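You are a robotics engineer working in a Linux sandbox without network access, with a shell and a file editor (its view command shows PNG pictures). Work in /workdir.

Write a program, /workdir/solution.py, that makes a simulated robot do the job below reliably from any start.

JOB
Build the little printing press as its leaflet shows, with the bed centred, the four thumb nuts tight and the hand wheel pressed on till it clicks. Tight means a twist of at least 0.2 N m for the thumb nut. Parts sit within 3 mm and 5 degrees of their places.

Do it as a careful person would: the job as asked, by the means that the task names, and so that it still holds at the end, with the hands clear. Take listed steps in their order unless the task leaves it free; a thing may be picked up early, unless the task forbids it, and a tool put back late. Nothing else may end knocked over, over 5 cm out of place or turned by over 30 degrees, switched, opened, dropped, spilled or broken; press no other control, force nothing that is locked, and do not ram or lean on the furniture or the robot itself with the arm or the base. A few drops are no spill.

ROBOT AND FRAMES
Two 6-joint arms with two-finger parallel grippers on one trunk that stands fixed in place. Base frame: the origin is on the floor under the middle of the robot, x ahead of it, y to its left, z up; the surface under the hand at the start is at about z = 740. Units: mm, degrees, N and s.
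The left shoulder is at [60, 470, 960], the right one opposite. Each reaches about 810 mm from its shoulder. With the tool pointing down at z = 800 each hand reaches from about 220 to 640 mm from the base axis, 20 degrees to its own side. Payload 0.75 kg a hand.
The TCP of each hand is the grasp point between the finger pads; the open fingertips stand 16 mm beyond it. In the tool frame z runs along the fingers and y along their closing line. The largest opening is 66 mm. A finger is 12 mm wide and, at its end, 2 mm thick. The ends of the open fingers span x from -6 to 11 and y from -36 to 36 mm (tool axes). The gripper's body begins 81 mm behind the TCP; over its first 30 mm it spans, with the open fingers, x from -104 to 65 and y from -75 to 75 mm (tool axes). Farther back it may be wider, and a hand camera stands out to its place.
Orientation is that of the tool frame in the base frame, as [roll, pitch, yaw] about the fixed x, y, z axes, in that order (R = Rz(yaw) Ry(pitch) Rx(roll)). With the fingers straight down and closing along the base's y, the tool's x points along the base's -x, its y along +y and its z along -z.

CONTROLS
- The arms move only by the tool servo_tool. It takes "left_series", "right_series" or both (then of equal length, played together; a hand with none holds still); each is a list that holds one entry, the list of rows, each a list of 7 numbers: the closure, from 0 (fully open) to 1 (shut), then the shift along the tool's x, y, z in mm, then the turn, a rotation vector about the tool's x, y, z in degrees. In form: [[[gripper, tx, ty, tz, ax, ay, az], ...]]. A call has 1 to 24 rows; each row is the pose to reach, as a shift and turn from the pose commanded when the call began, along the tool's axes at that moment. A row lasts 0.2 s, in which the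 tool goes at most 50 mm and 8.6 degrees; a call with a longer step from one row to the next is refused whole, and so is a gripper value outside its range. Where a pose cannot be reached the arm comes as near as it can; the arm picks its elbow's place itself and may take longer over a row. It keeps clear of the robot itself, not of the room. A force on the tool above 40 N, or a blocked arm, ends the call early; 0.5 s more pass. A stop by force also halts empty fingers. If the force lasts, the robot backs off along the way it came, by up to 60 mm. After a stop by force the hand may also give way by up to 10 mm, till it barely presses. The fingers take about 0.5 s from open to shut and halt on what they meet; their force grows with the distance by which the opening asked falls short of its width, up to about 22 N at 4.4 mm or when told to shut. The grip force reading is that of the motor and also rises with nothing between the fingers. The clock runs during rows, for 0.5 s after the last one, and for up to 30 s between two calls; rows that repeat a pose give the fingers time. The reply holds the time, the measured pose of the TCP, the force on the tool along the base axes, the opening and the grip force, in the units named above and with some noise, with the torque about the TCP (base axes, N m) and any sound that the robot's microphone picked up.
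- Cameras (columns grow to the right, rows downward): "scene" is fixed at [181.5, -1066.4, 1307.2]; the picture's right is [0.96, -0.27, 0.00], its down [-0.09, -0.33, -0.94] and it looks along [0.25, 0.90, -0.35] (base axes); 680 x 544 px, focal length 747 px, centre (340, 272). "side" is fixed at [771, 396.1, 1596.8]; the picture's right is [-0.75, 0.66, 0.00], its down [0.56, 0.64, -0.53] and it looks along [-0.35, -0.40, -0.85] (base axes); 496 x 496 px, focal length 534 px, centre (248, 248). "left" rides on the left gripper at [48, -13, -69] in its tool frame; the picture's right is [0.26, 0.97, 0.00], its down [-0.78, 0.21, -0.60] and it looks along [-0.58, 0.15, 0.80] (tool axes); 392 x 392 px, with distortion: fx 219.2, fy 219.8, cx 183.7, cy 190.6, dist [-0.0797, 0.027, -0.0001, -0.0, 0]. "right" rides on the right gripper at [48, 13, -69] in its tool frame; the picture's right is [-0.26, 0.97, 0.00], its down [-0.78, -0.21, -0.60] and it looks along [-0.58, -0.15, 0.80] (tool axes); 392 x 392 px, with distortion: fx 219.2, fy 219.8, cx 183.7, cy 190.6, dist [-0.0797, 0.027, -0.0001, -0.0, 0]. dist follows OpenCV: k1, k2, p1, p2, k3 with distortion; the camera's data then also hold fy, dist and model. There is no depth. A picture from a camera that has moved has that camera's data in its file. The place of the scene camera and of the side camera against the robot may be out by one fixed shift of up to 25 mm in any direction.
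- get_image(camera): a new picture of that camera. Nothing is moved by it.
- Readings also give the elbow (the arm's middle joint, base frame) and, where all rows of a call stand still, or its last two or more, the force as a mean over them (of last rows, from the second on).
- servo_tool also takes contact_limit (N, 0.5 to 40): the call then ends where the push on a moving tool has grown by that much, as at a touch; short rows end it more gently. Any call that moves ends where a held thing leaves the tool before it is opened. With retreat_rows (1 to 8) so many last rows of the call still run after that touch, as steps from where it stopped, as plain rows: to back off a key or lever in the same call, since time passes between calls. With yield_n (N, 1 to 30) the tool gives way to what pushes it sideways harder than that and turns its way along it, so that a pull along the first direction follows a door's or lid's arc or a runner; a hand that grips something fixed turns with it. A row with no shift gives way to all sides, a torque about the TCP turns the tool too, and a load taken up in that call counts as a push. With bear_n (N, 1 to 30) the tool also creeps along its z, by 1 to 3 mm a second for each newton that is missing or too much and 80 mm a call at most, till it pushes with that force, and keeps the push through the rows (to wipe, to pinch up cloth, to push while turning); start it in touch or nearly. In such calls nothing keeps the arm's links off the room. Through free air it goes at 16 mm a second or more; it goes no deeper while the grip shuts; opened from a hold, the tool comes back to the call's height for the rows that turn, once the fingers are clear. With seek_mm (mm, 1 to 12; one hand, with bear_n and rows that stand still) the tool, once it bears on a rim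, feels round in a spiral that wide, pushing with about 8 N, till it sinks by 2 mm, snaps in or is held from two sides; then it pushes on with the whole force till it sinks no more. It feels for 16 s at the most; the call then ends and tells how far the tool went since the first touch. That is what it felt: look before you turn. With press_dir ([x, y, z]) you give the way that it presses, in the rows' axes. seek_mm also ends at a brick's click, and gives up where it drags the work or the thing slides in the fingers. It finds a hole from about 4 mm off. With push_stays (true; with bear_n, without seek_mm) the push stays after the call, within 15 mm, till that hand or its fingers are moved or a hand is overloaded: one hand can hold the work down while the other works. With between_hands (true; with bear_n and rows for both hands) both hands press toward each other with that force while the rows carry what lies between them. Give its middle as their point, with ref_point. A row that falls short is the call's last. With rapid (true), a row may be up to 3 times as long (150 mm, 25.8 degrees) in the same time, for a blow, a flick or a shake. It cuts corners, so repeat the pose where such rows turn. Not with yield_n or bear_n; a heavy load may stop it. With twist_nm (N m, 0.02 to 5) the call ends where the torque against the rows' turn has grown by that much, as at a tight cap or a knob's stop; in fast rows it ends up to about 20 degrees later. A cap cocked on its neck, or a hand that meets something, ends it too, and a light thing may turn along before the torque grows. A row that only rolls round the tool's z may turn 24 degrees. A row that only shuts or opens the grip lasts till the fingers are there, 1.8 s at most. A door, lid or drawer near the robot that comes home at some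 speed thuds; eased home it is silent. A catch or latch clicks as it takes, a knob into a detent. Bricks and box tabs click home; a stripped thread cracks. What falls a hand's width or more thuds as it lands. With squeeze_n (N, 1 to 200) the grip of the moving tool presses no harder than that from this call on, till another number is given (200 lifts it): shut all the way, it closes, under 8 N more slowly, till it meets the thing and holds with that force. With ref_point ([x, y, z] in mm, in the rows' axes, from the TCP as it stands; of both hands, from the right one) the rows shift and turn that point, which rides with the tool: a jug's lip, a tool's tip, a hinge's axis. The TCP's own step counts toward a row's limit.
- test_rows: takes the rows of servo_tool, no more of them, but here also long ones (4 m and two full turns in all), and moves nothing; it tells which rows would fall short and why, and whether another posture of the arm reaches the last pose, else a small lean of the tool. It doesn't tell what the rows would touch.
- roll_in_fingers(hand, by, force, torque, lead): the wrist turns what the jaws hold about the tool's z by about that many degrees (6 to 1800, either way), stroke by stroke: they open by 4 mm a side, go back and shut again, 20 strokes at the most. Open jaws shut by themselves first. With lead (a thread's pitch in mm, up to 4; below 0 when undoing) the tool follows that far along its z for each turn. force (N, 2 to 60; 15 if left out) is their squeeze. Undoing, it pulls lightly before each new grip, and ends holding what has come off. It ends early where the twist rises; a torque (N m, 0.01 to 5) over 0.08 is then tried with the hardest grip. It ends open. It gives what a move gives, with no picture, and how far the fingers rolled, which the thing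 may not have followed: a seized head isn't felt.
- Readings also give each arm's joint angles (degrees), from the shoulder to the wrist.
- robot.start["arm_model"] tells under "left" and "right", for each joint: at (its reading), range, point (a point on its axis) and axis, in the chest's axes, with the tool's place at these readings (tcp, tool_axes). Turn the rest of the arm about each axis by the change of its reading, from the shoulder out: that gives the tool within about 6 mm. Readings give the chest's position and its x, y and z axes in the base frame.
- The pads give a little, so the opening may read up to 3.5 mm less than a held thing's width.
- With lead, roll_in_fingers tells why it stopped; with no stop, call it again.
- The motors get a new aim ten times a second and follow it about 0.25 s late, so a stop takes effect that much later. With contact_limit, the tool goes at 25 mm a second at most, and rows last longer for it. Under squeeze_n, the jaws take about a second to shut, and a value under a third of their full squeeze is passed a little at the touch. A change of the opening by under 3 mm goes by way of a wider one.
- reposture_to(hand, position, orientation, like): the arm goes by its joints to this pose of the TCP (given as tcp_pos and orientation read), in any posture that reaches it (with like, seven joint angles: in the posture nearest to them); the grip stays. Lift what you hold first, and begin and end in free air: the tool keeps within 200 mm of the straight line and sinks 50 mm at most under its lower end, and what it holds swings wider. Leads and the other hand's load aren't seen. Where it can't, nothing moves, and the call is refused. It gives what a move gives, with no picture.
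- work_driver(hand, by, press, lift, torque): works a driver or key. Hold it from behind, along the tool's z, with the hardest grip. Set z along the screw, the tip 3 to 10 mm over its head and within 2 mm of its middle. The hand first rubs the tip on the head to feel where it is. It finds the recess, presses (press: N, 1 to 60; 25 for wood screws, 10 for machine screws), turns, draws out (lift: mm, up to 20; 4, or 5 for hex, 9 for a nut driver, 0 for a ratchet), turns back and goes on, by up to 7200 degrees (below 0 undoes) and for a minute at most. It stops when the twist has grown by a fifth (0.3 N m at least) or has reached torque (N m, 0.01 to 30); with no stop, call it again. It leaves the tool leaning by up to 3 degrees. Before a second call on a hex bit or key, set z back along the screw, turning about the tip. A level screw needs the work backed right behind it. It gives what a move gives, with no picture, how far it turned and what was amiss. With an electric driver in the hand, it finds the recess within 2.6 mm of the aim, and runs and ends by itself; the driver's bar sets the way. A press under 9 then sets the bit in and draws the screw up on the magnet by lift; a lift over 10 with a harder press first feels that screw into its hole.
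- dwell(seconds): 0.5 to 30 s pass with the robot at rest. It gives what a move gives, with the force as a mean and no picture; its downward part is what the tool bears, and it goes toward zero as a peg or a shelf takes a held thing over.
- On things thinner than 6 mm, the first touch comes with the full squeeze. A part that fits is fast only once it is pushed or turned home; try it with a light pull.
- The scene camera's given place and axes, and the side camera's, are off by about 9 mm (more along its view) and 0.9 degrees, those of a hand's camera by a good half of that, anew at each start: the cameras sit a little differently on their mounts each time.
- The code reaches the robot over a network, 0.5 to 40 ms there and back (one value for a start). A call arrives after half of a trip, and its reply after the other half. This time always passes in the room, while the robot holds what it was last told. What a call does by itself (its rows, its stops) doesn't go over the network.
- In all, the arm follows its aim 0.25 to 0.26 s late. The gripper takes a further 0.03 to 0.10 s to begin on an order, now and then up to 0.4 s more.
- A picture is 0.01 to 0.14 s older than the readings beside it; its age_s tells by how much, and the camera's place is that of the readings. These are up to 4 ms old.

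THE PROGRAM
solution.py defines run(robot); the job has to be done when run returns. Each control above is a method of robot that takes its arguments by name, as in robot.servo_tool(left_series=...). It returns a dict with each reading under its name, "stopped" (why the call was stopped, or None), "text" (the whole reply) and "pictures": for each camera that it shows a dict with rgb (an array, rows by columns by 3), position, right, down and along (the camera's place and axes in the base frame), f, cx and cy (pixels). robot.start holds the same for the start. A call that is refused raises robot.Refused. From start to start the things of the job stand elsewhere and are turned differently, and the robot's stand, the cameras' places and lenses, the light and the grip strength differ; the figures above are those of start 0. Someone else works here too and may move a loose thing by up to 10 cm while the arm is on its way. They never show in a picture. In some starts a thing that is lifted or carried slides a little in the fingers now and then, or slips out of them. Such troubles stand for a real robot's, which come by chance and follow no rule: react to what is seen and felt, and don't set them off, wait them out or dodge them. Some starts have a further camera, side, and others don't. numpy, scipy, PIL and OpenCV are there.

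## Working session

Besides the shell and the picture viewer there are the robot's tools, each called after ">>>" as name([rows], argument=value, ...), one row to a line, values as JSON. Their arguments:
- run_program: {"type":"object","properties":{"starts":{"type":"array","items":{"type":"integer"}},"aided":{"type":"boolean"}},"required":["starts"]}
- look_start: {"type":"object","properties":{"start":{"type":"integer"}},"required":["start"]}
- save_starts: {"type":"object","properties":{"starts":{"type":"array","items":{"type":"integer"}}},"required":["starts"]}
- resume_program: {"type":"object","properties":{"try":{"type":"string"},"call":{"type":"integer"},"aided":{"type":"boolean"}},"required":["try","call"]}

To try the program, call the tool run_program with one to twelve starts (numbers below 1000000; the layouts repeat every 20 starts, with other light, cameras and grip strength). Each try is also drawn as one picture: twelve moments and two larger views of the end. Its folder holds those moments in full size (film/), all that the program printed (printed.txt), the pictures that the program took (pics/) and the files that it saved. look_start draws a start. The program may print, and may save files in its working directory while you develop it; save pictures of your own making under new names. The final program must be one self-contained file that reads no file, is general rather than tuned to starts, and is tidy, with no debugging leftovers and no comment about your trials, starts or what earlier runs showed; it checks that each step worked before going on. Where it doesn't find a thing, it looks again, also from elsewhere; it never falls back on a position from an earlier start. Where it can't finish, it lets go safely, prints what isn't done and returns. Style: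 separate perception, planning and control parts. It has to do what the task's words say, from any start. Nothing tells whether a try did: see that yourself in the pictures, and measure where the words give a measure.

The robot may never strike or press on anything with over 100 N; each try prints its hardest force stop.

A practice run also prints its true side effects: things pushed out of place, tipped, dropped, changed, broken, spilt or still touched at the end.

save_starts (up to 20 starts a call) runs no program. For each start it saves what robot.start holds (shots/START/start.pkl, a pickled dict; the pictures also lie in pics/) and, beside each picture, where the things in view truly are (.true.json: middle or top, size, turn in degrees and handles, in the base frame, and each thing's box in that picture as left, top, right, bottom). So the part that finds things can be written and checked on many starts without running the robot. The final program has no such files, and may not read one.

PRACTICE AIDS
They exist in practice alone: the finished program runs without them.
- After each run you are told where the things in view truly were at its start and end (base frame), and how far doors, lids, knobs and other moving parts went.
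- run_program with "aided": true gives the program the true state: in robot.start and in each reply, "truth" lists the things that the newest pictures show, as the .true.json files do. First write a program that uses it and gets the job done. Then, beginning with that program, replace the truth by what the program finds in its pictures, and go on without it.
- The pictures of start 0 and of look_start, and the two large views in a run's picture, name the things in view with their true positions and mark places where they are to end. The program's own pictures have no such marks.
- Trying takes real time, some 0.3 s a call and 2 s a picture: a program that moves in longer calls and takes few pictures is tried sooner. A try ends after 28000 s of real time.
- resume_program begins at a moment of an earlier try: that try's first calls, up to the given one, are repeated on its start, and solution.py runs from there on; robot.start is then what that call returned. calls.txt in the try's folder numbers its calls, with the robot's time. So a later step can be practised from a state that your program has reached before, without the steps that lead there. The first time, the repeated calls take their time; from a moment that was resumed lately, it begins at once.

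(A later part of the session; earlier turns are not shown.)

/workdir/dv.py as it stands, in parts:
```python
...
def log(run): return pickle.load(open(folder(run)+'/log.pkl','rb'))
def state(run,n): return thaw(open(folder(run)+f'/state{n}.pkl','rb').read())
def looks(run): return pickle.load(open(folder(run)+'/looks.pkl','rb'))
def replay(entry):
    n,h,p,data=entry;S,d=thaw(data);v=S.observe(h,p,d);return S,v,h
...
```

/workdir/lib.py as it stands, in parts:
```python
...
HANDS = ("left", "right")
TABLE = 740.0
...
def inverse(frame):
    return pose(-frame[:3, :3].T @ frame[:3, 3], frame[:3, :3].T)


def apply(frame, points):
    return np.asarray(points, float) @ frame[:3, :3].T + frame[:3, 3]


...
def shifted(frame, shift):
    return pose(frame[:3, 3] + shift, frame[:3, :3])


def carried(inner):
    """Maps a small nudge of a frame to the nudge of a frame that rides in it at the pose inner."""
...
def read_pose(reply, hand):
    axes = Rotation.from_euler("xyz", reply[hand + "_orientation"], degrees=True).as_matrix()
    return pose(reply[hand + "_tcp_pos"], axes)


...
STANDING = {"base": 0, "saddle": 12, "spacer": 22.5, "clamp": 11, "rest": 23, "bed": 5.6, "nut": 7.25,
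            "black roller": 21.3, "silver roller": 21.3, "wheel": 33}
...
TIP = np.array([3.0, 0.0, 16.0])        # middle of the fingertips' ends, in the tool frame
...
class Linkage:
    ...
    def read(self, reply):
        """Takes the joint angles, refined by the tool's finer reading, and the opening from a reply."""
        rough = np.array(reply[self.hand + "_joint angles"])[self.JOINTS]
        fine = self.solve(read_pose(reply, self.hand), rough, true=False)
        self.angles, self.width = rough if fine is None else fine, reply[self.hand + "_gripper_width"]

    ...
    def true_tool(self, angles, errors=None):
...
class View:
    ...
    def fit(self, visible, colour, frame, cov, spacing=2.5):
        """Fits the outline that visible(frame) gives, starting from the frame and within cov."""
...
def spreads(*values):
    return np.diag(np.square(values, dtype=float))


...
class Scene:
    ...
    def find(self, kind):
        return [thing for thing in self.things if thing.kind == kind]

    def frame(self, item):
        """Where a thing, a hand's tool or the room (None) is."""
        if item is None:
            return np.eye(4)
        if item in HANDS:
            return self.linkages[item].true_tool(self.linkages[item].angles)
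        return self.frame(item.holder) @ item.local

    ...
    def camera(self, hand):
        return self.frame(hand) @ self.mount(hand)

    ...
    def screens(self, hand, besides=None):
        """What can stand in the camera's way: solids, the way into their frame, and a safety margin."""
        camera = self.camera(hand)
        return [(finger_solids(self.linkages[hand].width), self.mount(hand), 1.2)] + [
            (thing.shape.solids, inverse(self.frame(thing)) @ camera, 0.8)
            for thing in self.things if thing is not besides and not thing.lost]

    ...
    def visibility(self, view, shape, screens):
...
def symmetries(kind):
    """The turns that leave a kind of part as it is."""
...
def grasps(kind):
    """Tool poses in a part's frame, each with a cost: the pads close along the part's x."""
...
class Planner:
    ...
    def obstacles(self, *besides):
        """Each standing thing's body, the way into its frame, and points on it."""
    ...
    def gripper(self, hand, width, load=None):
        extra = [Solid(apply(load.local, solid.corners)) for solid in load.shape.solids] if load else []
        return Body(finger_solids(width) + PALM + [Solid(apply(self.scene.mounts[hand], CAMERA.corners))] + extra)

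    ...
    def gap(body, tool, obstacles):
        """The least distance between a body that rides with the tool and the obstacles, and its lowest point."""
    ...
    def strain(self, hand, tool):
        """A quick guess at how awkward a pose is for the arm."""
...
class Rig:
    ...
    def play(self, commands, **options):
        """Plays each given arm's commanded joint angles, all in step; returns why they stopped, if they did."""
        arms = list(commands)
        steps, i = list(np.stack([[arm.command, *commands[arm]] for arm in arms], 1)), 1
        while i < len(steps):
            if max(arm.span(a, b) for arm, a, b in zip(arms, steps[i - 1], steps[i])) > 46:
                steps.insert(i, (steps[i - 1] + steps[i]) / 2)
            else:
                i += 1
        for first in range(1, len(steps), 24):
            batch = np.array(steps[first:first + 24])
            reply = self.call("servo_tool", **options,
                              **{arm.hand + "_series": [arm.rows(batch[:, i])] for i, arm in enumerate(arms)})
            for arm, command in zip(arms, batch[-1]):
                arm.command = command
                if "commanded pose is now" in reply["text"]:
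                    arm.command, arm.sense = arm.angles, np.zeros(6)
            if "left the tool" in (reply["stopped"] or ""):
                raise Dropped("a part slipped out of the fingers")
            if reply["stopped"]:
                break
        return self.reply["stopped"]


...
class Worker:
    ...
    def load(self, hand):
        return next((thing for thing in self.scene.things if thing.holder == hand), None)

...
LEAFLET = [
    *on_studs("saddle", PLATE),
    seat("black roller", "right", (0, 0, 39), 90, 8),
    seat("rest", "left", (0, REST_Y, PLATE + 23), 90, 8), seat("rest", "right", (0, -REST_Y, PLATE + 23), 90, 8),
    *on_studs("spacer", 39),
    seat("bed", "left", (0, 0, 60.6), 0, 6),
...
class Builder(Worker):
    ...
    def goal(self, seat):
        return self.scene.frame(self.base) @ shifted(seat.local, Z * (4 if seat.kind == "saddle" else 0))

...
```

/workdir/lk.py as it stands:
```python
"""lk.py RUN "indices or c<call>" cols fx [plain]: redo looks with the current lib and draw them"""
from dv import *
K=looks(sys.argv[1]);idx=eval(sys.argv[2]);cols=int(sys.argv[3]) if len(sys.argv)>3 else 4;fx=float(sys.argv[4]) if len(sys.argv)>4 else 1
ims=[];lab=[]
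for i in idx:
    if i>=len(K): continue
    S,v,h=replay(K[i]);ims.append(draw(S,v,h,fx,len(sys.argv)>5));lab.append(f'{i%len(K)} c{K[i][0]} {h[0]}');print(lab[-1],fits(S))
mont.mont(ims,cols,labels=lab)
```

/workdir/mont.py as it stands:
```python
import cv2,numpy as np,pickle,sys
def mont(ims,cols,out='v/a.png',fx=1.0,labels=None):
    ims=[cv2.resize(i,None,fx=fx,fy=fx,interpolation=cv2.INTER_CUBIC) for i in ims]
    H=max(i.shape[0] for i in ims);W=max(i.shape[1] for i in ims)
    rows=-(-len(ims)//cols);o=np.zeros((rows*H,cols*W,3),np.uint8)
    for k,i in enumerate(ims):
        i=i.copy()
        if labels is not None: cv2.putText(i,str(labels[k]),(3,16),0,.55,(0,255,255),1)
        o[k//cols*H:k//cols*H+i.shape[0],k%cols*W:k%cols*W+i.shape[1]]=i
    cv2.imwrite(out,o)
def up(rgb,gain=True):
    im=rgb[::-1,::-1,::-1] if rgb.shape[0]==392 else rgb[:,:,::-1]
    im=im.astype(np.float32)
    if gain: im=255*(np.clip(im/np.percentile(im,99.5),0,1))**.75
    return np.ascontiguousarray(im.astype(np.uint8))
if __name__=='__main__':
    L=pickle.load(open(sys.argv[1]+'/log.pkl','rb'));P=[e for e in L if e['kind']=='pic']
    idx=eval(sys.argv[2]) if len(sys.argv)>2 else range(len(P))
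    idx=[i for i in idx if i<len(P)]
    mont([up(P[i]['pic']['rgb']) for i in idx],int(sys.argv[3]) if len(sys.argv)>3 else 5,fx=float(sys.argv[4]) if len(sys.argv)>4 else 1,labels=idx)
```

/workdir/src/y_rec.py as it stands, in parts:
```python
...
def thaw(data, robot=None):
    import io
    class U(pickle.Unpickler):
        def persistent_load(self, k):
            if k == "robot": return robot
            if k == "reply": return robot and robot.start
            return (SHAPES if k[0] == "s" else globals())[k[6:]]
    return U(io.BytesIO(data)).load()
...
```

```bash
cd /workdir && python3 - <<'E'
from dv import *
L=log('018_start40')
for i in (73,75,76): print(i,L[i][2]['stopped'],L[i][2]['text'][:420].replace('\n',' | '),'...',L[i][2]['text'][-260:].replace('\n',' | '),'\n',[k for k in L[i][2] if k not in L[2][2]])
import collections
C=collections.Counter()
for f in glob.glob('runs/01[3-8]*/log.pkl'):
    for n,kw,r in pickle.load(open(f,'rb'))[1:]:
        for l in r['text'].split('\n'):
            k=l.split(':')[0]
            if k not in L[2][2]: C[l[:200] if 'turn about' not in l else 'turn']+=1
print(C)
E
```

```text
73 None clock: 108.6 | left_tcp_pos: [221.0, 199.8, 798.6] | left_orientation: [179.4, 0.3, 118.0] | left_force: [2.2, -2.7, 5.6] | left_moment: [0.24, 0.2, 0.1] | left_gripper_width: 25.7 | left_gripper_force: 33.2 | left_joint angles: [59.5, 14.1, 0.0, 128.4, -1.0, 37.2, -1.8] | left_elbow: [125.2, 357.5, 1236.8] | right_tcp_pos: [232.0, -374.9, 977.3] | right_orientation: [179.9, 9.3, -178.3] | right_force: [2.8, 3.4, 0.3] | right_moment: [0.11, ... t_joint angles: [33.8, -35.3, 0.0, 137.7, -5.2, 69.7, 33.6] | right_elbow: [-42.0, -537.3, 1239.1] | left joints allow a turn about the tool's z of: [170.0, -170.0] | chest position: [-0.1, -0.1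, 960.0] | chest axes: [[1.0, 0.0, 0.0], [0.0, 1.0, 0.0], [0.0, 0.0, 1.0]] 
 []
75 None clock: 110.2 | left_tcp_pos: [220.8, 200.1, 794.4] | left_orientation: [179.4, 0.3, 117.9] | left_force: [0.6, -2.3, 4.6] | left_moment: [0.28, 0.23, 0.06] | left_gripper_width: 25.7 | left_gripper_force: 33.2 | left_joint angles: [59.5, 14.8, 0.0, 128.6, -1.0, 36.4, -1.8] | left_elbow: [126.6, 353.1, 1233.5] | left hand out of reach, approached as far as the arm can: row 1 (row 1: the arm would meet the robot's body; short by 4.0 mm  ... t_joint angles: [33.8, -35.3, 0.0, 137.8, -5.2, 69.7, 33.6] | right_elbow: [-45.1, -539.4, 1238.8] | left joints allow a turn about the tool's z of: [170.0, -170.0] | chest position: [-0.1, -0.1, 960.0] | chest axes: [[1.0, 0.0, 0.0], [0.0, 1.0, 0.0], [0.0, 0.0, 1.0]] 
 ['left hand out of reach, approached as far as the arm can']
76 None clock: 112.6 | left_tcp_pos: [220.8, 204.4, 795.0] | left_orientation: [179.4, -0.2, 117.8] | left_force: [1.5, -2.0, 5.2] | left_moment: [0.32, 0.17, -0.05] | left_gripper_width: 25.7 | left_gripper_force: 33.2 | left_joint angles: [59.2, 14.4, 0.0, 129.0, -1.0, 36.8, -2.3] | left_elbow: [127.5, 355.8, 1236.6] | left hand out of reach, approached as far as the arm can: row 9 (row 9: the arm would meet the robot's body; short by 4.0 m ... ht_joint angles: [33.8, -35.3, 0.0, 137.8, -5.2, 69.7, 33.6] | right_elbow: [-45.1, -539.4, 1238.8] | left joints allow a turn about the tool's z of: [50.0, -170.0] | chest position: [-0.1, -0.1, 960.0] | chest axes: [[1.0, 0.0, 0.0], [0.0, 1.0, 0.0], [0.0, 0.0, 1.0]] 
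 ['left hand out of reach, approached as far as the arm can']
Counter({'turn': 515, 'taken': 331, 'stops so far: 3, the hardest at 44 N': 37, 'stops so far: 1, the hardest at 44 N': 25, 'stops so far: 2, the hardest at 44 N': 18, "right hand out of reach, approached as far as the arm can: row 1 (row 1: the arm would meet the robot's body; short by 5.0 mm and 1.0 degrees)": 4, "right hand out of reach, approached as far as the arm can: row 1 (row 1: the arm would meet the robot's body; short by 4.0 mm and 0.0 degrees)": 2, "right hand out of reach, approached as far as the arm can: row 1 (row 1: the arm would meet the robot's body; short by 4.0 mm and 1.0 degrees)": 2, 'left_mean force: [-6.67, 6.41, 2.82]': 1, 'right_mean force: [3.97, 2.4, 1.23]': 1, 'left_mean force: [-0.27, -0.14, 5.83]': 1, 'right_mean force: [3.0, 1.59, 0.38]': 1, 'left_mean force: [3.24, -4.62, 5.23]': 1, 'right_mean force: [2.15, 1.03, 0.36]': 1, 'stopped in row 8 (left hand): the held thing left the tool; the commanded pose is now the measured one': 1, 'left_mean force: [-0.65, 0.05, 3.27]': 1, 'right_mean force: [1.88, 1.36, -3.59]': 1, 'left_mean force: [-1.45, 0.41, 3.05]': 1, 'right_mean force: [-7.23, -5.89, 5.24]': 1, 'left_mean force: [-4.77, 3.6, 0.16]': 1, 'right_mean force: [-1.16, 0.67, -0.35]': 1, 'left_mean force: [6.36, -3.9, 1.95]': 1, 'right_mean force: [-3.03, -2.05, -0.45]': 1, 'left_mean force: [2.4, -0.94, 0.1]': 1, 'right_mean force: [-5.86, -9.19, 0.77]': 1, 'left_mean force: [1.6, -0.61, -0.03]': 1, 'right_mean force: [-5.74, -6.03, 2.86]': 1, 'left_mean force: [2.71, -2.75, 5.0]': 1, 'right_mean force: [3.62, 3.02, 0.67]': 1, 'left_mean force: [0.55, -0.25, 7.09]': 1, 'right_mean force: [2.57, 2.67, 0.05]': 1, 'left_mean force: [3.86, -2.6, 0.36]': 1, 'right_mean force: [2.7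, 2.4, 4.11]': 1, 'left_mean force: [2.64, -2.07, -0.23]': 1, 'right_mean force: [-3.54, -2.14, 4.94]': 1, 'left_mean force: [0.01, 1.06, 3.84]': 1, 'right_mean force: [-1.82, -2.24, -6.0]': 1, 'left_mean force: [0.0, 0.68, 3.29]': 1, 'right_mean force: [0.5, 0.94, 5.94]': 1, 'left_mean force: [-0.34, -0.09, 5.9]': 1, 'right_mean force: [3.85, 1.86, 1.68]': 1, 'left_mean force: [2.38, -2.95, 0.98]': 1, 'right_mean force: [2.93, 1.15, 0.56]': 1, 'left_mean force: [3.61, -2.69, -0.7]': 1, 'right_mean force: [-0.55, -1.71, 1.82]': 1, 'left_mean force: [2.22, -1.75, -0.4]': 1, 'right_mean force: [0.1, 1.38, -0.53]': 1, 'left_mean force: [1.45, -1.48, -0.26]': 1, 'right_mean force: [-7.36, -6.56, 3.69]': 1, 'left_mean force: [-0.41, 0.63, -1.16]': 1, 'right_mean force: [0.87, 2.22, -0.17]': 1, 'left_mean force: [-0.25, 0.06, -0.49]': 1, 'right_mean force: [-3.84, -5.02, 5.33]': 1, 'left_mean force: [-0.06, 0.43, -0.1]': 1, 'right_mean force: [-0.45, -0.76, 0.48]': 1, 'left_mean force: [-3.26, 1.64, 6.2]': 1, 'right_mean force: [2.74, 0.45, -3.97]': 1, 'left_mean force: [-4.2, 2.65, 6.29]': 1, 'right_mean force: [0.27, 0.01, 4.59]': 1, 'left_mean force: [-2.94, 2.71, -0.45]': 1, 'right_mean force: [-3.49, -2.64, -0.07]': 1, 'left_mean force: [5.74, -3.7, 1.01]': 1, 'right_mean force: [0.14, 0.99, 0.76]': 1, 'left_mean force: [1.45, -1.34, 5.55]': 1, 'right_mean force: [4.28, 3.31, 0.11]': 1, 'left_mean force: [1.15, -1.98, 5.05]': 1, 'right_mean force: [1.59, 1.13, -0.33]': 1, 'left_mean force: [3.16, -2.95, 2.54]': 1, 'right_mean force: [1.03, 2.23, 5.64]': 1, 'left_mean force: [0.71, -0.67, -0.07]': 1, 'right_mean force: [-1.05, -1.84, 0.09]': 1, 'left_mean force: [0.15, -0.63, 0.2]': 1, 'right_mean force: [7.67, 6.91, 2.44]': 1, 'left_mean force: [0.2, -0.22, 0.16]': 1, 'right_mean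 force: [1.19, 5.24, 0.09]': 1, 'left_mean force: [2.7, -1.35, 5.45]': 1, 'right_mean force: [3.5, 3.29, 1.4]': 1, 'left_mean force: [-7.39, 10.63, 4.32]': 1, 'right_mean force: [0.89, 0.86, 0.56]': 1, 'left_mean force: [2.87, -2.17, 1.53]': 1, 'right_mean force: [-8.59, -3.41, 1.25]': 1, 'left_mean force: [1.05, -0.7, 0.07]': 1, 'right_mean force: [2.93, 7.4, 0.59]': 1, 'left_mean force: [-5.59, 6.51, 0.87]': 1, 'right_mean force: [3.6, 2.67, 1.41]': 1, 'left_mean force: [-2.24, 3.08, 4.0]': 1, 'right_mean force: [0.68, 0.58, 0.15]': 1, 'left_mean force: [3.49, -3.09, 1.81]': 1, 'right_mean force: [2.14, 1.19, 5.74]': 1, 'left_mean force: [1.35, -1.5, 0.17]': 1, 'right_mean force: [-1.22, -2.21, -0.71]': 1, 'left_mean force: [7.27, -3.96, 4.58]': 1, 'right_mean force: [3.28, 3.1, 1.38]': 1, 'left_mean force: [-4.18, 4.17, 7.89]': 1, 'right_mean force: [2.49, 2.29, 0.47]': 1, 'left_mean force: [-12.16, 4.93, 1.88]': 1, 'right_mean force: [1.63, 1.63, 0.13]': 1, "left hand out of reach, approached as far as the arm can: row 4 (row 4: the arm would meet the robot's body; short by 4.0 mm and 0.0 degrees)": 1, 'left_mean force: [-1.5, 2.83, 0.19]': 1, 'right_mean force: [1.23, 1.47, -0.08]': 1, 'left_mean force: [5.83, -2.08, -6.25]': 1, 'right_mean force: [0.56, 0.86, 0.12]': 1, 'left_mean force: [-3.01, 1.2, 4.45]': 1, 'right_mean force: [0.65, 0.82, -0.01]': 1, 'left_mean force: [-3.73, 3.07, 0.32]': 1, 'right_mean force: [0.6, 0.64, 0.09]': 1, 'left_mean force: [7.58, -3.07, -5.98]': 1, 'right_mean force: [0.45, 0.44, 0.21]': 1, 'left_mean force: [-0.09, -0.47, -7.46]': 1, 'right_mean force: [0.36, 0.35, -0.05]': 1, 'left_mean force: [-0.22, -0.3, 5.94]': 1, 'right_mean force: [3.91, 3.0, 0.74]': 1, 'left_mean force: [1.86, -2.27, 6.55]': 1, 'right_mean force: [4.0, 2.61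, 1.05]': 1, 'left_mean force: [-4.43, 6.93, 3.08]': 1, 'right_mean force: [1.37, 0.78, -0.19]': 1, 'left_mean force: [4.07, -3.27, 2.05]': 1, 'right_mean force: [2.52, 0.86, 5.72]': 1, 'left_mean force: [1.95, -1.8, 0.11]': 1, 'right_mean force: [1.61, 2.64, 4.51]': 1, 'left_mean force: [1.0, -0.99, -0.12]': 1, 'right_mean force: [0.43, 2.82, 9.65]': 1, 'left_mean force: [0.38, -0.51, -0.07]': 1, 'right_mean force: [-1.26, -4.99, 4.97]': 1, 'left_mean force: [3.41, -0.3, 5.15]': 1, 'right_mean force: [3.97, 2.83, 0.69]': 1, 'left_mean force: [2.38, -2.88, 5.03]': 1, 'right_mean force: [2.13, 1.33, -0.36]': 1, 'left_mean force: [3.44, -3.21, 1.46]': 1, 'right_mean force: [0.74, 0.38, 5.14]': 1, 'left_mean force: [1.53, -1.18, -0.22]': 1, 'right_mean force: [-0.07, -0.85, 5.3]': 1, 'left_mean force: [-8.77, 4.95, 2.74]': 1, 'right_mean force: [3.76, 3.11, 1.79]': 1, 'left_mean force: [2.68, -2.94, 5.85]': 1, 'right_mean force: [4.09, 2.5, 0.82]': 1, 'stopped in row 6 (left hand): the force on the tool passed its limit at 44 N (the readings are from after the stop); the commanded pose is now the measured one': 1, 'left_mean force: [-1.73, 2.04, 0.68]': 1, 'right_mean force: [1.77, 1.25, -0.03]': 1, 'left_mean force: [3.52, -2.87, 1.68]': 1, 'right_mean force: [-1.56, -0.3, 2.33]': 1, 'stopped in row 7 (right hand): the force on the tool passed its limit at 44 N (the readings are from after the stop); the commanded pose is now the measured one': 1, 'left_mean force: [0.78, -1.29, 0.02]': 1, 'right_mean force: [-0.05, -0.1, -0.09]': 1, 'heard: thud': 1, 'left_mean force: [0.53, -0.81, -0.02]': 1, 'right_mean force: [-15.98, -10.03, 9.99]': 1, "right hand out of reach, approached as far as the arm can: row 1 (row 1: the arm would meet the robot's body; short by 5.0 mm and 0.0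 degrees)": 1, "right hand out of reach, approached as far as the arm can: row 8 (row 8: the arm would meet the robot's body; short by 4.0 mm and 0.0 degrees)": 1, 'stopped in row 8 (right hand): the force on the tool passed its limit at 40 N (the readings are from after the stop); the commanded pose is now the measured one': 1, "right hand out of reach, approached as far as the arm can: row 1 (row 1: the arm would meet the robot's body; short by 17.0 mm and 2.0 degrees)": 1, "right hand out of reach, approached as far as the arm can: row 1 (row 1: the arm would meet the robot's body; short by 15.0 mm and 2.0 degrees)": 1, "right hand out of reach, approached as far as the arm can: row 1 (row 1: the arm would meet the robot's body; short by 13.0 mm and 3.0 degrees)": 1, 'left_mean force: [0.21, -0.21, -0.19]': 1, 'right_mean force: [0.44, -3.87, 1.95]': 1, 'left_mean force: [3.15, -0.74, 5.47]': 1, 'right_mean force: [6.58, 0.93, -1.84]': 1, 'left_mean force: [-1.5, 2.11, 3.84]': 1, 'right_mean force: [3.34, 0.75, -1.59]': 1, 'left_mean force: [1.55, -0.7, -0.03]': 1, 'right_mean force: [2.16, 3.0, 6.38]': 1, 'left_mean force: [1.27, -0.63, -0.46]': 1, 'right_mean force: [1.03, 1.9, 4.36]': 1, 'left_mean force: [0.56, -1.03, 4.8]': 1, 'right_mean force: [4.52, 2.28, 0.59]': 1, 'left_mean force: [-1.78, 3.38, 7.27]': 1, 'right_mean force: [1.62, -0.05, 0.83]': 1, 'left_mean force: [3.21, -3.11, 0.42]': 1, 'right_mean force: [1.46, 1.43, 0.78]': 1, 'left_mean force: [2.18, -1.88, -0.08]': 1, 'right_mean force: [-5.33, -3.63, 4.02]': 1, 'left_mean force: [-3.45, 1.31, 4.07]': 1, 'right_mean force: [1.96, 1.41, -3.4]': 1, 'left_mean force: [-3.36, 1.15, 4.27]': 1, 'right_mean force: [-21.02, -16.54, 4.64]': 1, 'left_mean force: [-0.38, 0.68, -0.99]': 1, 'right_mean force: [-2.18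, -2.75, -0.24]': 1, 'left_mean force: [6.15, -3.89, 1.68]': 1, 'right_mean force: [-3.62, -3.35, 0.48]': 1, 'left_mean force: [-4.21, 5.16, 3.78]': 1, 'right_mean force: [4.02, 2.3, 0.91]': 1, 'left_mean force: [-2.51, 5.55, 3.2]': 1, 'right_mean force: [1.08, 0.58, -0.05]': 1, 'left_mean force: [3.26, -2.6, 2.17]': 1, 'right_mean force: [3.39, 1.08, 7.71]': 1, 'left_mean force: [1.06, -0.65, 4.35]': 1, 'right_mean force: [4.32, 2.07, 1.23]': 1, 'left_mean force: [-2.94, 3.34, 10.62]': 1, 'right_mean force: [0.77, -0.03, 1.04]': 1, 'left_mean force: [4.0, -2.83, 0.39]': 1, 'right_mean force: [-0.37, -0.41, 4.85]': 1, 'left_mean force: [2.48, -2.08, -0.21]': 1, 'right_mean force: [1.61, 1.82, 1.02]': 1, 'left_mean force: [-10.93, 11.61, 1.86]': 1, 'right_mean force: [4.04, 3.16, 0.04]': 1, "left hand out of reach, approached as far as the arm can: row 1 (row 1: the arm would meet the robot's body; short by 4.0 mm and 0.0 degrees)": 1, "left hand out of reach, approached as far as the arm can: row 9 (row 9: the arm would meet the robot's body; short by 4.0 mm and 0.0 degrees)": 1, 'left_mean force: [-0.58, 1.25, 3.32]': 1, 'right_mean force: [2.84, 2.23, -0.3]': 1, 'left_mean force: [3.33, -2.22, 0.55]': 1, 'right_mean force: [-5.68, -3.45, 2.0]': 1, 'left_mean force: [1.97, -1.49, 0.16]': 1, 'right_mean force: [-0.81, -0.45, -0.65]': 1, 'left_mean force: [1.87, -0.52, 5.27]': 1, 'right_mean force: [1.77, 2.11, -3.53]': 1, 'left_mean force: [-0.85, 0.62, 4.42]': 1, 'right_mean force: [2.69, 1.5, 3.02]': 1, 'left_mean force: [2.78, 1.0, -7.47]': 1, 'right_mean force: [-2.91, -1.04, 1.58]': 1, 'left_mean force: [5.74, -4.52, 3.17]': 1, 'right_mean force: [0.4, 0.63, 1.86]': 1, 'left_mean force: [-0.54, 0.24, 4.21]': 1, 'right_mean force: [3.86, 3.17, 0.25]': 1})
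```

View /workdir/start0/pics/000_side.png

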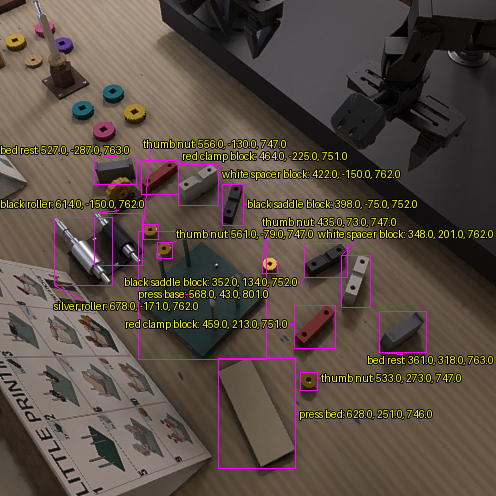

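```bash
cd /workdir
python3 - <<'E'
from dv import *
b=state('018_start42',350)
for f in sorted(glob.glob('runs/01[3-8]*/log.pkl')):
    for i,(n,kw,r) in enumerate(pickle.load(open(f,'rb'))):
        for h in HANDS:
            if any(k.startswith(h+' hand out') for k in r):
                T=read_pose(r,h);c=apply(T,b.planner.gripper(h,30).corners);c=c[c[:,0]<165]
                print(f[5:16],i,h,T[:3,3],r[h+'_orientation'],c[np.argsort(c[:,2])[:3]].ravel())
s=LEAFLET[7];t=b.scene.find('bed')[0];ob=b.planner.obstacles(t);g=b.goal(s)
for cost,gr in list(grasps('bed'))[:6]:
    body=b.planner.gripper('left',66)
    for turn in symmetries('bed'):
        T=g@turn@gr;print(cost,b.planner.strain('left',T),[np.round([b.planner.gap(body,shifted(T,Z*r),[o])[0] for o in ob if b.planner.gap(body,shifted(T,Z*r),[o])[0]<10],1) for r in (0,15,35)])
E
```

```text
015_start54 74 right [304.   12.3 812.8] [-136.9, -0.7, -93.3] [158.9  49.3 859.8 155.7  -6.6 860.5 103.4  70.8 964. ]
015_start54 75 right [304.   12.2 812.8] [-136.9, -0.8, -93.2] [158.8  49.  859.7 155.7  -6.9 860.5 103.3  70.6 964. ]
015_start54 76 right [304.   12.2 812.7] [-136.9, -0.8, -93.2] [158.8  49.  859.6 155.7  -6.9 860.4 103.3  70.6 963.9]
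015_start54 77 right [304.7  12.2 812.5] [-136.5, 0.0, -94.4] [160.   51.4 858.8 155.7  -4.4 858.8 104.   72.8 962.9]
015_start54 80 right [304.7  11.9 812.9] [-138.5, -0.1, -93.6] [161.1  49.1 864.3 157.6  -6.8 864.4 108.6  69.6 970.2]
015_start54 81 right [304.6  11.9 812.8] [-138.6, -0.1, -93.6] [161.1  49.1 864.4 157.6  -6.8 864.5 108.8  69.6 970.5]
015_start54 82 right [304.5  11.9 812.8] [-138.6, -0.1, -93.6] [161.   49.1 864.4 157.5  -6.8 864.5 108.7  69.6 970.5]
015_start54 83 right [304.4  11.8 812.8] [-138.6, -0.1, -93.6] [160.9  49.  864.4 157.4  -6.9 864.5 108.6  69.5 970.5]
015_start54 84 right [304.4  11.8 812.8] [-138.7, -0.1, -93.7] [161.1  49.2 864.7 157.5  -6.7 864.8 108.9  69.8 970.8]
015_start54 91 right [302.1  16.2 806.8] [-138.5, 1.3, -94.2] [154.7  -2.2 857.6 158.8  53.6 858.8  99.7 -17.6 963.2]
015_start54 92 right [301.9  16.2 806.8] [-138.5, 1.3, -94.2] [154.5  -2.2 857.6 158.6  53.6 858.8  99.5 -17.6 963.2]
015_start54 93 right [301.8  16.2 806.7] [-138.5, 1.4, -94.3] [154.4  -2.  857.4 158.6  53.8 858.8  99.3 -17.5 963. ]
015_start54 94 right [301.8  16.2 806.7] [-138.5, 1.4, -94.3] [154.4  -2.  857.4 158.6  53.8 858.8  99.3 -17.5 963. ]
018_start40 75 left [220.8 200.1 794.4] [179.4, 0.3, 117.9] [159.8 232.8 849.4 149.4 243.7 869.4 140.5 189.7 874.5]
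018_start40 76 left [220.8 204.4 795. ] [179.4, -0.2, 117.8] [160.1 236.8 850.5 149.8 247.6 870.6 140.8 193.5 875.3]
018_start42 381 left [231.7 174.  762.9] [179.1, -0.6, 120.4] [158.7 213.3 838.8 152.2 158.8 843.  151.7 157.9 897. ]
0.0 0.29241154303374967 [array([-1.6,  1.9,  3.1,  2.6]), array([2.8, 7.9, 9.1]), array([9.6])]
0.0 2.1171707590771507 [array([-1.6,  1.9,  3.1,  2.6]), array([2.8, 7.9, 9.1]), array([9.6])]
1.3333333333333333 0.31266882321801753 [array([-1.9,  1.8,  3.1,  7. ]), array([1.7, 7.8, 9.1]), array([8.3])]
1.3333333333333333 2.1693582722659723 [array([-1.9,  2. ,  3.1,  6.1]), array([1.7, 8. , 9.1]), array([8.3])]
2.3333333333333335 0.32900859214816996 [array([-1.9,  1.7,  3.1,  5.8]), array([1.7, 7.7, 9.1, 7.8]), array([8.3])]
2.3333333333333335 2.277343087629819 [array([-1.9,  2.1,  7.2,  3.1]), array([1.7, 8.1, 8.9, 9.1]), array([8.3])]
0.5 0.5370064475272499 [array([-1.9,  1.5,  2.8,  2.6]), array([3.2, 7.5, 8.4]), array([9.5])]
0.5 2.386297273679399 [array([-1.9,  1.5,  2.6,  2.6]), array([3.2, 7.4, 8.5]), array([9.5])]
1.8333333333333333 0.5601070084925146 [array([-1.9,  1.4,  2.7,  8.1]), array([1.7, 7.3, 8.7]), array([8.1])]
1.8333333333333333 2.8186862273808195 [array([-1.9,  1.6,  2.6,  7. ]), array([1.7, 7.5, 8.5]), array([8.1])]
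2.8333333333333335 0.578614736889681 [array([-1.9,  1.8,  3.2,  4.3]), array([2.1, 7.7, 9.1, 7.9]), array([9.])]
2.8333333333333335 3.479838635494224 [array([-1.9,  2.2,  5.8,  3.2]), array([2.1, 8.2, 9. , 9.1]), array([9.])]
```

```bash
cd /workdir && cat > z2.py <<'E'
from dv import *
# joint fit of base + seated parts, with free shape numbers, over many looks
D=[]
for run in ('018_start42','018_start54','018_start40'):
    for e in looks(run):
        S,d=thaw(e[3])
        if not S.find('base') or not any(t.holder is S.find('base')[0] for t in S.things): continue
        S,v,h=replay(e);B=S.find('base')[0]
        on=[t for t in S.things if t.holder is B and t.fit]
        if not B.fit or not on: continue
        out=[]
        for t in on:
            rel=inverse(B.fit.frame)@t.fit.frame
            G=carried(t.local);Cb=np.linalg.inv(B.fit.info+1e-4*np.eye(6));Ct=np.linalg.inv(t.fit.info+1e-4*np.eye(6));sd=np.sqrt(np.diag(G@Cb@G.T+Ct))
            out.append(f"{t.kind[:6]} {rel[:3,3]} sz{sd[2]:.1f}")
        print(run[-2:],e[0],h[0],'d%.0f'%np.linalg.norm(B.fit.frame[:3,3]),'z%.1f'%S.frame(B)[2,3],' | '.join(out[:4]))
E
python3 z2.py 2>&1 | cut -c1-220 | head -40
```

```text
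42 147 l d168 z739.5 saddle [-59.9  -0.3  28.8] sz1.0
42 158 r d250 z739.4 saddle [-59.5  -0.5  29.3] sz1.2
42 160 r d241 z739.4 saddle [-59.5  -0.4  29.1] sz1.1
42 168 r d234 z739.4 saddle [-59.5  -0.4  29. ] sz1.0
42 190 r d169 z739.4 saddle [59.8  0.1 28.7] sz0.4 | saddle [-59.6  -0.4  28.7] sz1.6
42 205 r d229 z739.4 saddle [-59.7  -0.4  28.9] sz0.9
42 217 r d149 z739.3 saddle [-59.8   0.   28.7] sz1.9 | black  [-0.6  1.7 39.5] sz0.8
42 229 l d271 z739.3 saddle [59.4  0.7 28.1] sz1.1 | saddle [-60.5   0.6  28.4] sz6.5 | black  [-0.4  1.2 40.1] sz1.0
42 231 l d174 z739.3 saddle [59.4  0.6 28.3] sz0.5 | black  [-0.7  1.2 40.4] sz0.5
42 238 l d168 z739.3 saddle [59.4  0.4 28.2] sz2.0 | black  [-0.8  1.2 40.5] sz0.6
42 248 l d181 z739.3 saddle [59.2  0.7 28. ] sz0.6 | saddle [-60.3   0.7  28.4] sz2.0 | rest [ 0.7 59.1 43.1] sz0.4 | black  [-0.3  1.4 40.2] sz0.4
42 263 r d274 z739.2 saddle [59.2 -0.1 28.6] sz0.9 | saddle [-60.4   0.1  29.1] sz6.3 | black  [-0.5  1.  40.7] sz1.0
42 265 r d169 z739.2 black  [-0.9  1.3 39.8] sz0.6
42 275 r d184 z739.2 saddle [58.9  0.1 28. ] sz0.6 | saddle [-60.3   0.3  28.3] sz1.3 | rest [ -0.2 -59.1  44.1] sz0.5 | black  [-0.8  1.4 40.1] sz0.7
42 289 l d273 z739.2 saddle [59.7  0.6 27.8] sz1.9 | saddle [-60.6   0.3  28.1] sz2.9 | rest [  0.1 -58.1  43.8] sz26.4 | black  [-0.8  1.6 39.7] sz1.8
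42 291 l d266 z739.2 saddle [59.6  0.6 27.8] sz1.4 | rest [  0.2 -58.1  43.9] sz26.3 | black  [-0.7  1.6 39.7] sz1.6
42 320 l d209 z739.2 spacer [-59.3  -0.   64.4] sz1.0 | saddle [59.9  0.4 27.9] sz1.9 | rest [  0.2 -58.1  43.8] sz48.8 | black  [-0.4  1.5 39.4] sz0.9
42 332 r d266 z739.2 spacer [-59.3   0.4  63.8] sz1.6 | saddle [59.5  0.7 27.8] sz2.7 | saddle [-60.1   0.3  28.4] sz4.0 | rest [  0.1 -57.8  43.9] sz16.8
42 334 r d259 z739.2 spacer [-59.2   0.3  64. ] sz1.5 | saddle [59.6  0.5 28.1] sz2.5 | saddle [-60.1   0.4  28.6] sz88.4 | rest [  0.1 -57.9  44.1] sz10.7
42 350 r d207 z739.2 spacer [-59.4   0.2  64.3] sz63.7 | saddle [-60.2   0.3  28.7] sz81.8 | spacer [59.9  0.1 63.2] sz0.8 | rest [  0.1 -58.1  44.2] sz4.7
42 366 l d311 z739.3 saddle [-61.2  -1.4  28.4] sz10.5
42 379 l d272 z739.3 saddle [-61.5  -0.   28.1] sz5.0 | black  [-1.7  0.4 39.5] sz5.7
42 384 l d277 z739.2 saddle [-61.9  -0.3  27.9] sz1.7 | black  [-1.9  0.7 39.7] sz1.3
54 147 l d160 z739.7 saddle [-60.5  -0.7  28.5] sz0.7
```

```bash
cd /workdir && grep -A7 -E "peck (rest|black)" runs/018_start42/printed.txt | cut -c1-170 | head -40; python3 lk.py 018_start42 "[60,61,68,73]" 2 2
```

```text
peck black roller [0 0] before [ 0.  -0.2 11.5 -0.2 -0.1  0. ] after [ 0.9  0.4  2.3  0.2 -0.1  0.1] [-1.1, -2.5, 5.4]
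  slide -1.5 [-0.7  1.8  0.6  0.3 -0.1  0.1] [-5.9, -18.7, 6.0]
seated black roller [-0.4  1.1  0.5 -0.   0.2 -0.2] [   94.3    62.5    80.4 33942.2]
== black roller call 217 clock 313.7 real 515
peck rest [0 0] before [-0.2 -0.6 11.4  0.3 -0.2  0.5] after [-0.1  1.2 10.8 -0.  -0.2  0.1] [-14.3, 20.8, 14.6]
peck rest [0 0] before [-1.   0.9 10.6 -0.9 -0.7  0.1] after [-0.7  0.2  1.9  0.2  0.2  0. ] [3.8, -5.1, 6.0]
  slide -1.5 [-0.7  0.3  1.8 -0.   0.1  0. ] [-8.3, 14.3, 6.8]
seated rest [ 0.7  0.8  5.1 -0.1  0.5 -0.1] [   99.3    67.    100.  36707.1]
== rest call 248 clock 351.1 real 583
peck rest [0 0] before [ 0.2 -0.   9.5  0.3  0.   0.3] after [-0.3 -0.4  1.8 -0.2  0.  -0.2] [-0.7, -1.2, 4.8]
  slide -1.5 [-0.2 -0.1  1.3 -0.1  0.  -0.2] [-5.9, -14.2, 7.1]
seated rest [ 0.2 -1.3  6.3 -1.6  0.9 -0.3] [   96.9    60.1   100.  36381.3]
== rest call 275 clock 388.2 real 643
peck spacer [0 0] before [-0.7 -0.5 84.5 -0.6  0.  -0. ] after [ 0.7 -0.4 79.6  0.   0.1  0.2] [1.2, -0.4, 3.6]
  slide 74.6 [ 0.9 -0.2 77.2 -0.1  0.1  0.1] [-1.0, -1.4, 4.0]
  slide 72.2 [ 1.   0.1 75.5  0.  -0.   0. ] [1.0, -1.1, 4.3]
  slide 71.7 [ 0.6 -0.2 74.6 -0.1 -0.2  0. ] [0.1, -1.9, 4.1]
60 c238 l base:0.99/0.81 saddle*:0.98/0.41 clamp:1.00/0.77 rest*:1.00/0.55 black *:0.94/0.77
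61 c248 l base:0.98/0.81 saddle*:0.93/0.42 saddle*:1.00/0.58 clamp:1.00/0.77 rest*:0.99/0.67 black *:0.94/0.76
68 c278 l nut:0.77/0.84 spacer:0.81/0.57 nut:0.72/0.85 bed:0.97/0.55
73 c320 l base:0.91/0.77 spacer*:0.93/0.61 saddle*:0.79/0.40 clamp:0.81/0.69 rest*:1.00/0.62 black *:0.96/0.43
```

View /workdir/v/a.png

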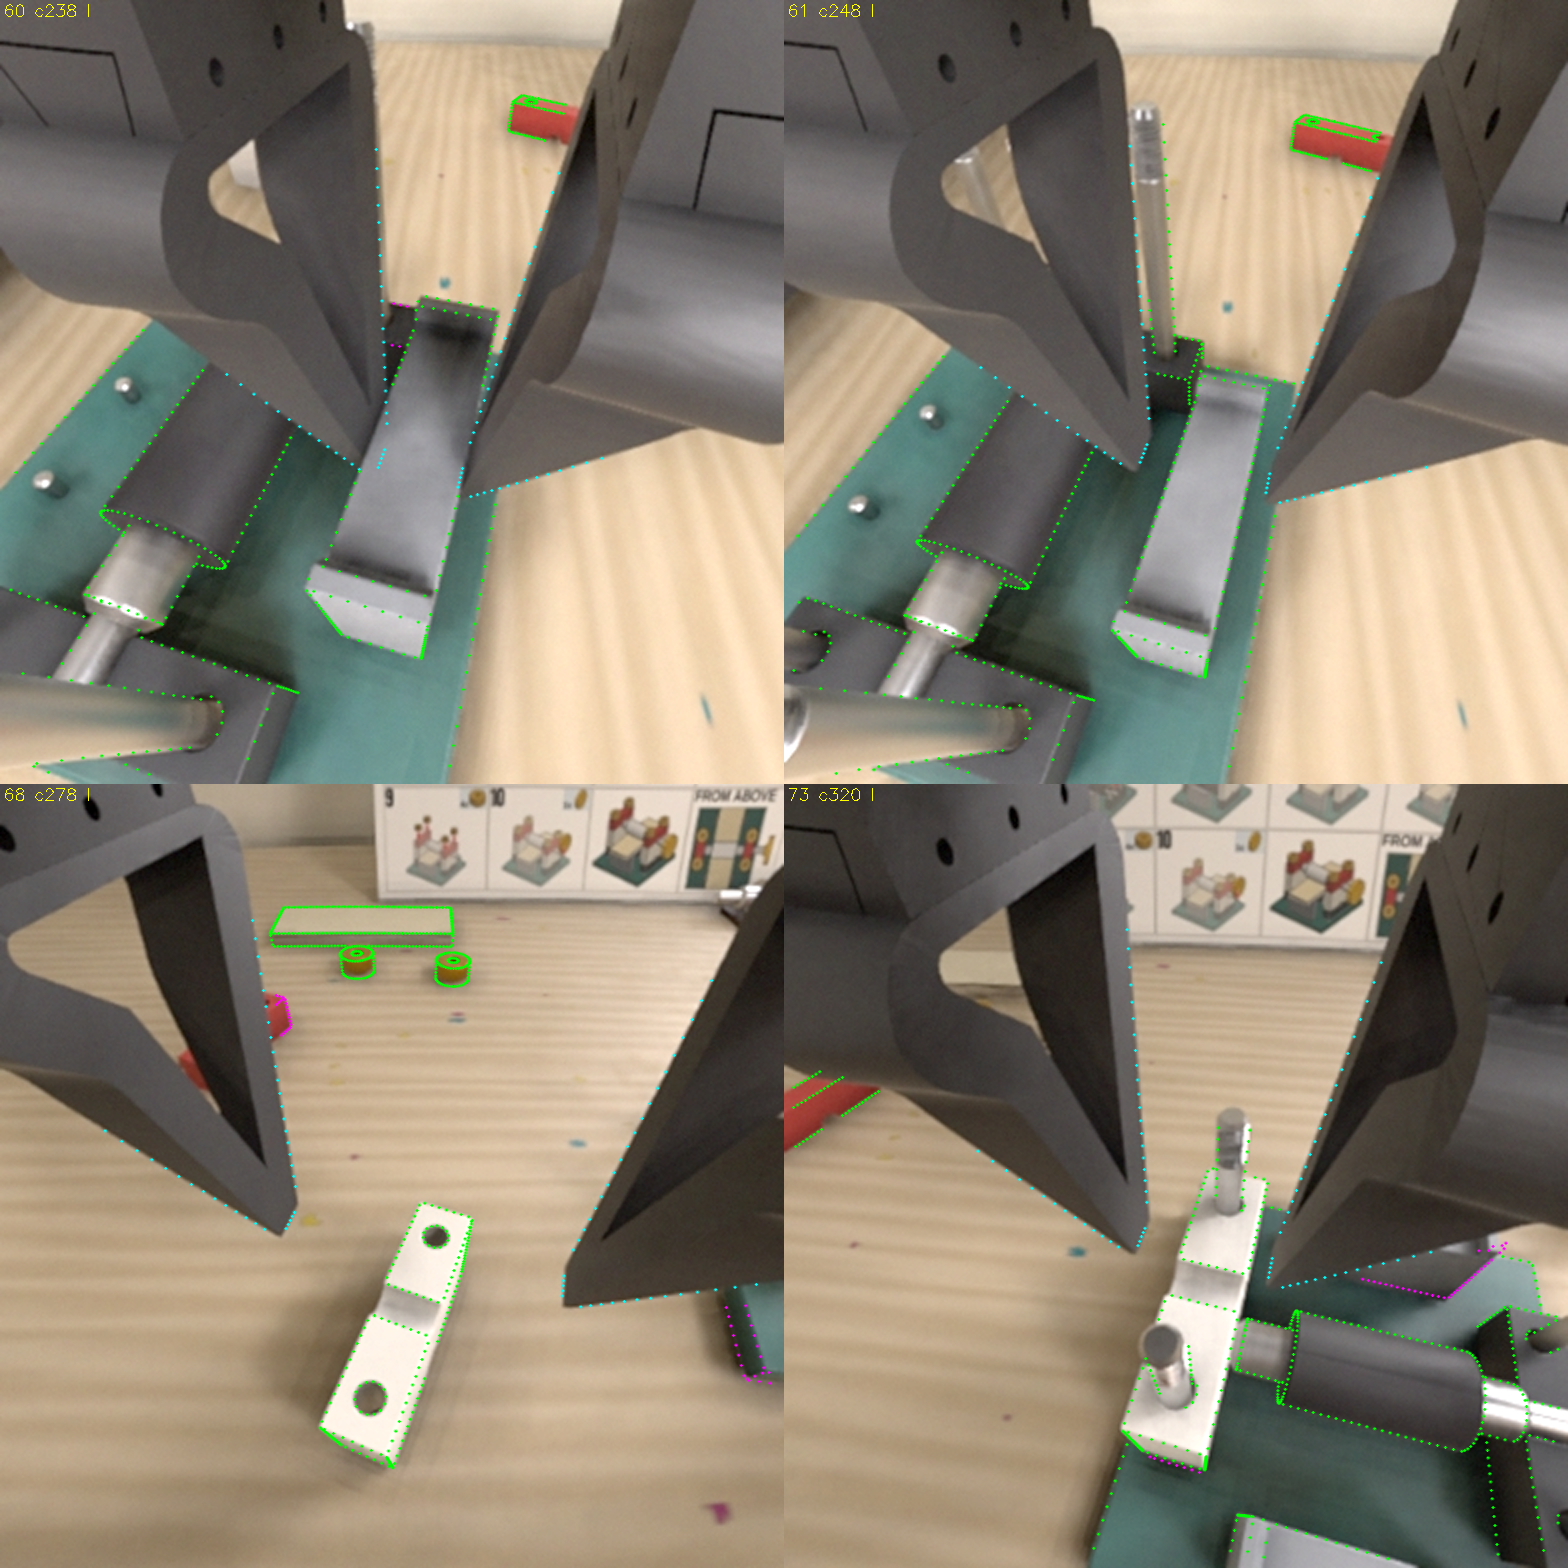

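```bash
cd /workdir && cat > z2.py <<'E'
from dv import *
import collections
R=collections.defaultdict(list)
for run in ('018_start42','018_start54','018_start40','018_start41'):
    for e in looks(run)[12:]:
        S,d=thaw(e[3]);h=e[1]
        if not any(np.linalg.norm(S.frame(t)[:3,3]-S.camera(h)[:3,3])<190 for t in S.things if t.holder is None): continue
        S,v,h=replay(e);cam=S.camera(h)
        for t in S.things:
            if t.holder is None and t.fit and t.fit.share>0.8 and np.linalg.norm(t.fit.frame[:3,3])<190:
                f=v.fit(S.visibility(v,t.shape,S.screens(h,t)),t.shape.colour,t.fit.frame,spreads(4,4,4,.1,.1,1),t.shape.step)
                if f: R[t.kind].append((cam@f.frame)[2,3]-TABLE-STANDING[t.kind])
for k in R: print(k,np.array(R[k]))
E
python3 z2.py
```

```text
spacer [ 1.1  0.9  0.5 -0.1  0.4  0.4  0.3  0.2  0.1  0.2 -0.2  0.3  0.2  0.1  1.1  0.8  0.3]
nut [-1.3  1.   3.   1.7 -0.2 -2.5 -1.7 -1.5  0.7  1.6  0.7  0.8  1.3 -0.5 -1.9 -1.1  1.8  2.1  1.6  0.4  0.4  1.8  1.2  1.1  1.8  1.7  1.3  1.1  1.4  0.5  2.7  1.9]
saddle [-0.1 -0.3 -0.2  0.  -0.2 -0.6 -0.3  0.2  0.1  0.3  1.   0.3  0.1  0.2  0.4 -0.2  0.4  0.2  0.4  0.3 -0.1 -0.1 -0.  -0.1 -0.6 -0.5  0.5 -0.1]
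clamp [0.5 0.5 0.2 0.5 0.1 0.3]
black roller [1.4 1.1]
rest [ 2.1 -0.3  0.2  0.1 -0.6]
bed [ 0.2  0.2 -0.1 -0.1 -0.1 -0.1]
```

```bash
cd /workdir && python3 - <<'E'
from dv import *
L=log('018_start42');b=state('018_start42',248);lk=b.scene.linkages['left'];B=b.scene.frame(b.base)
for i in range(236,249):
    n,kw,r=L[i]
    if n=='servo_tool':
        lk.read(r);T=inverse(B)@lk.true_tool(lk.angles);print(i,apply(T,TIP),T[:3,2]*57.3,r['left_gripper_width'],r['left_force'],r.get('heard'))
K=looks('018_start42')
for i in (57,58,59,60):
    S,v,h=replay(K[i]);t=[t for t in S.things if t.holder=='left'][0];print(i,t.local[:3,3],t.local[:3,2]*57.3,np.sqrt(np.diag(S.cov)[t.slot]))
E
grep -n "press bed" -B2 -A3 runs/018_start42/printed.txt | head -5; ls runs/018_start42 | head -30
```

```text
236 [ 0.6 58.7 52.5] [ -0.    0.3 -57.3] 18.9 [-14.3, 20.8, 14.6] None
237 [-0.8 57.8 54.7] [ -0.6   0.1 -57.3] 18.9 [-5.2, 7.6, -3.8] None
239 [ 0.2 60.  54.1] [ -0.    0.4 -57.3] 18.9 [7.4, -12.4, -0.9] None
240 [-0.5 59.5 53.4] [  0.3   0.  -57.3] 18.9 [11.9, -16.9, -1.0] None
241 [-0.5 57.3 53.6] [  0.3  -0.6 -57.3] 18.9 [4.3, -7.4, -1.9] None
242 [-0.3 57.4 52.3] [  0.6  -0.7 -57.3] 18.9 [7.3, -10.7, -1.1] None
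243 [-0.2 58.7 52.3] [  0.8  -0.5 -57.3] 18.9 [11.4, -16.2, 2.1] None
244 [ 0.2 57.9 43.6] [ -0.    0.6 -57.3] 18.9 [3.8, -5.1, 6.0] None
245 [ 0.1 58.1 43.6] [  0.1   0.4 -57.3] 18.9 [-8.3, 14.3, 6.8] None
246 [-0.3 58.9 40.9] [  0.3   0.4 -57.3] 29.8 [-7.2, 10.2, 3.1] None
247 [-1.8 58.  70.7] [ -0.4  -0.1 -57.3] 29.8 [1.1, -3.0, -7.2] None
57 [ 2.3  0.2 20.5] [  0.2  -0.1 -57.3] [0.2 0.2 0.2 0.2 0.2 0.2]
58 [ 2.4  0.1 20.1] [ -0.2  -0.4 -57.3] [0.1 0.2 0.2 0.2 0.2 0.2]
59 [ 2.4  0.  20. ] [ -0.2  -0.4 -57.3] [0.1 0.2 0.2 0.2 0.2 0.1]
60 [ 2.4  0.  20. ] [  0.1  -0.5 -57.3] [0.1 0.2 0.2 0.2 0.1 0.1]
73-seated spacer [-0.1  0.3  0.9 -0.1  0.   0. ] [   91.2    63.7    54.9 27998.1]
74-== spacer call 350 clock 477.3 real 834
75:press bed [657.1 255.6 754.1] [-5.8, 2.4, 8.9]
76-drawn bed [566.8 287.2 753.9] [14.1, -4.2, -2.9]
77:press bed [570.3 286.2 751.6] [-3.6, 0.5, 13.1]
calls.txt
film
film.png
log.pkl
looks.pkl
pics
printed.txt
solution.py
state114.pkl
state147.pkl
state190.pkl
state217.pkl
state248.pkl
state26.pkl
state275.pkl
state320.pkl
state350.pkl
```

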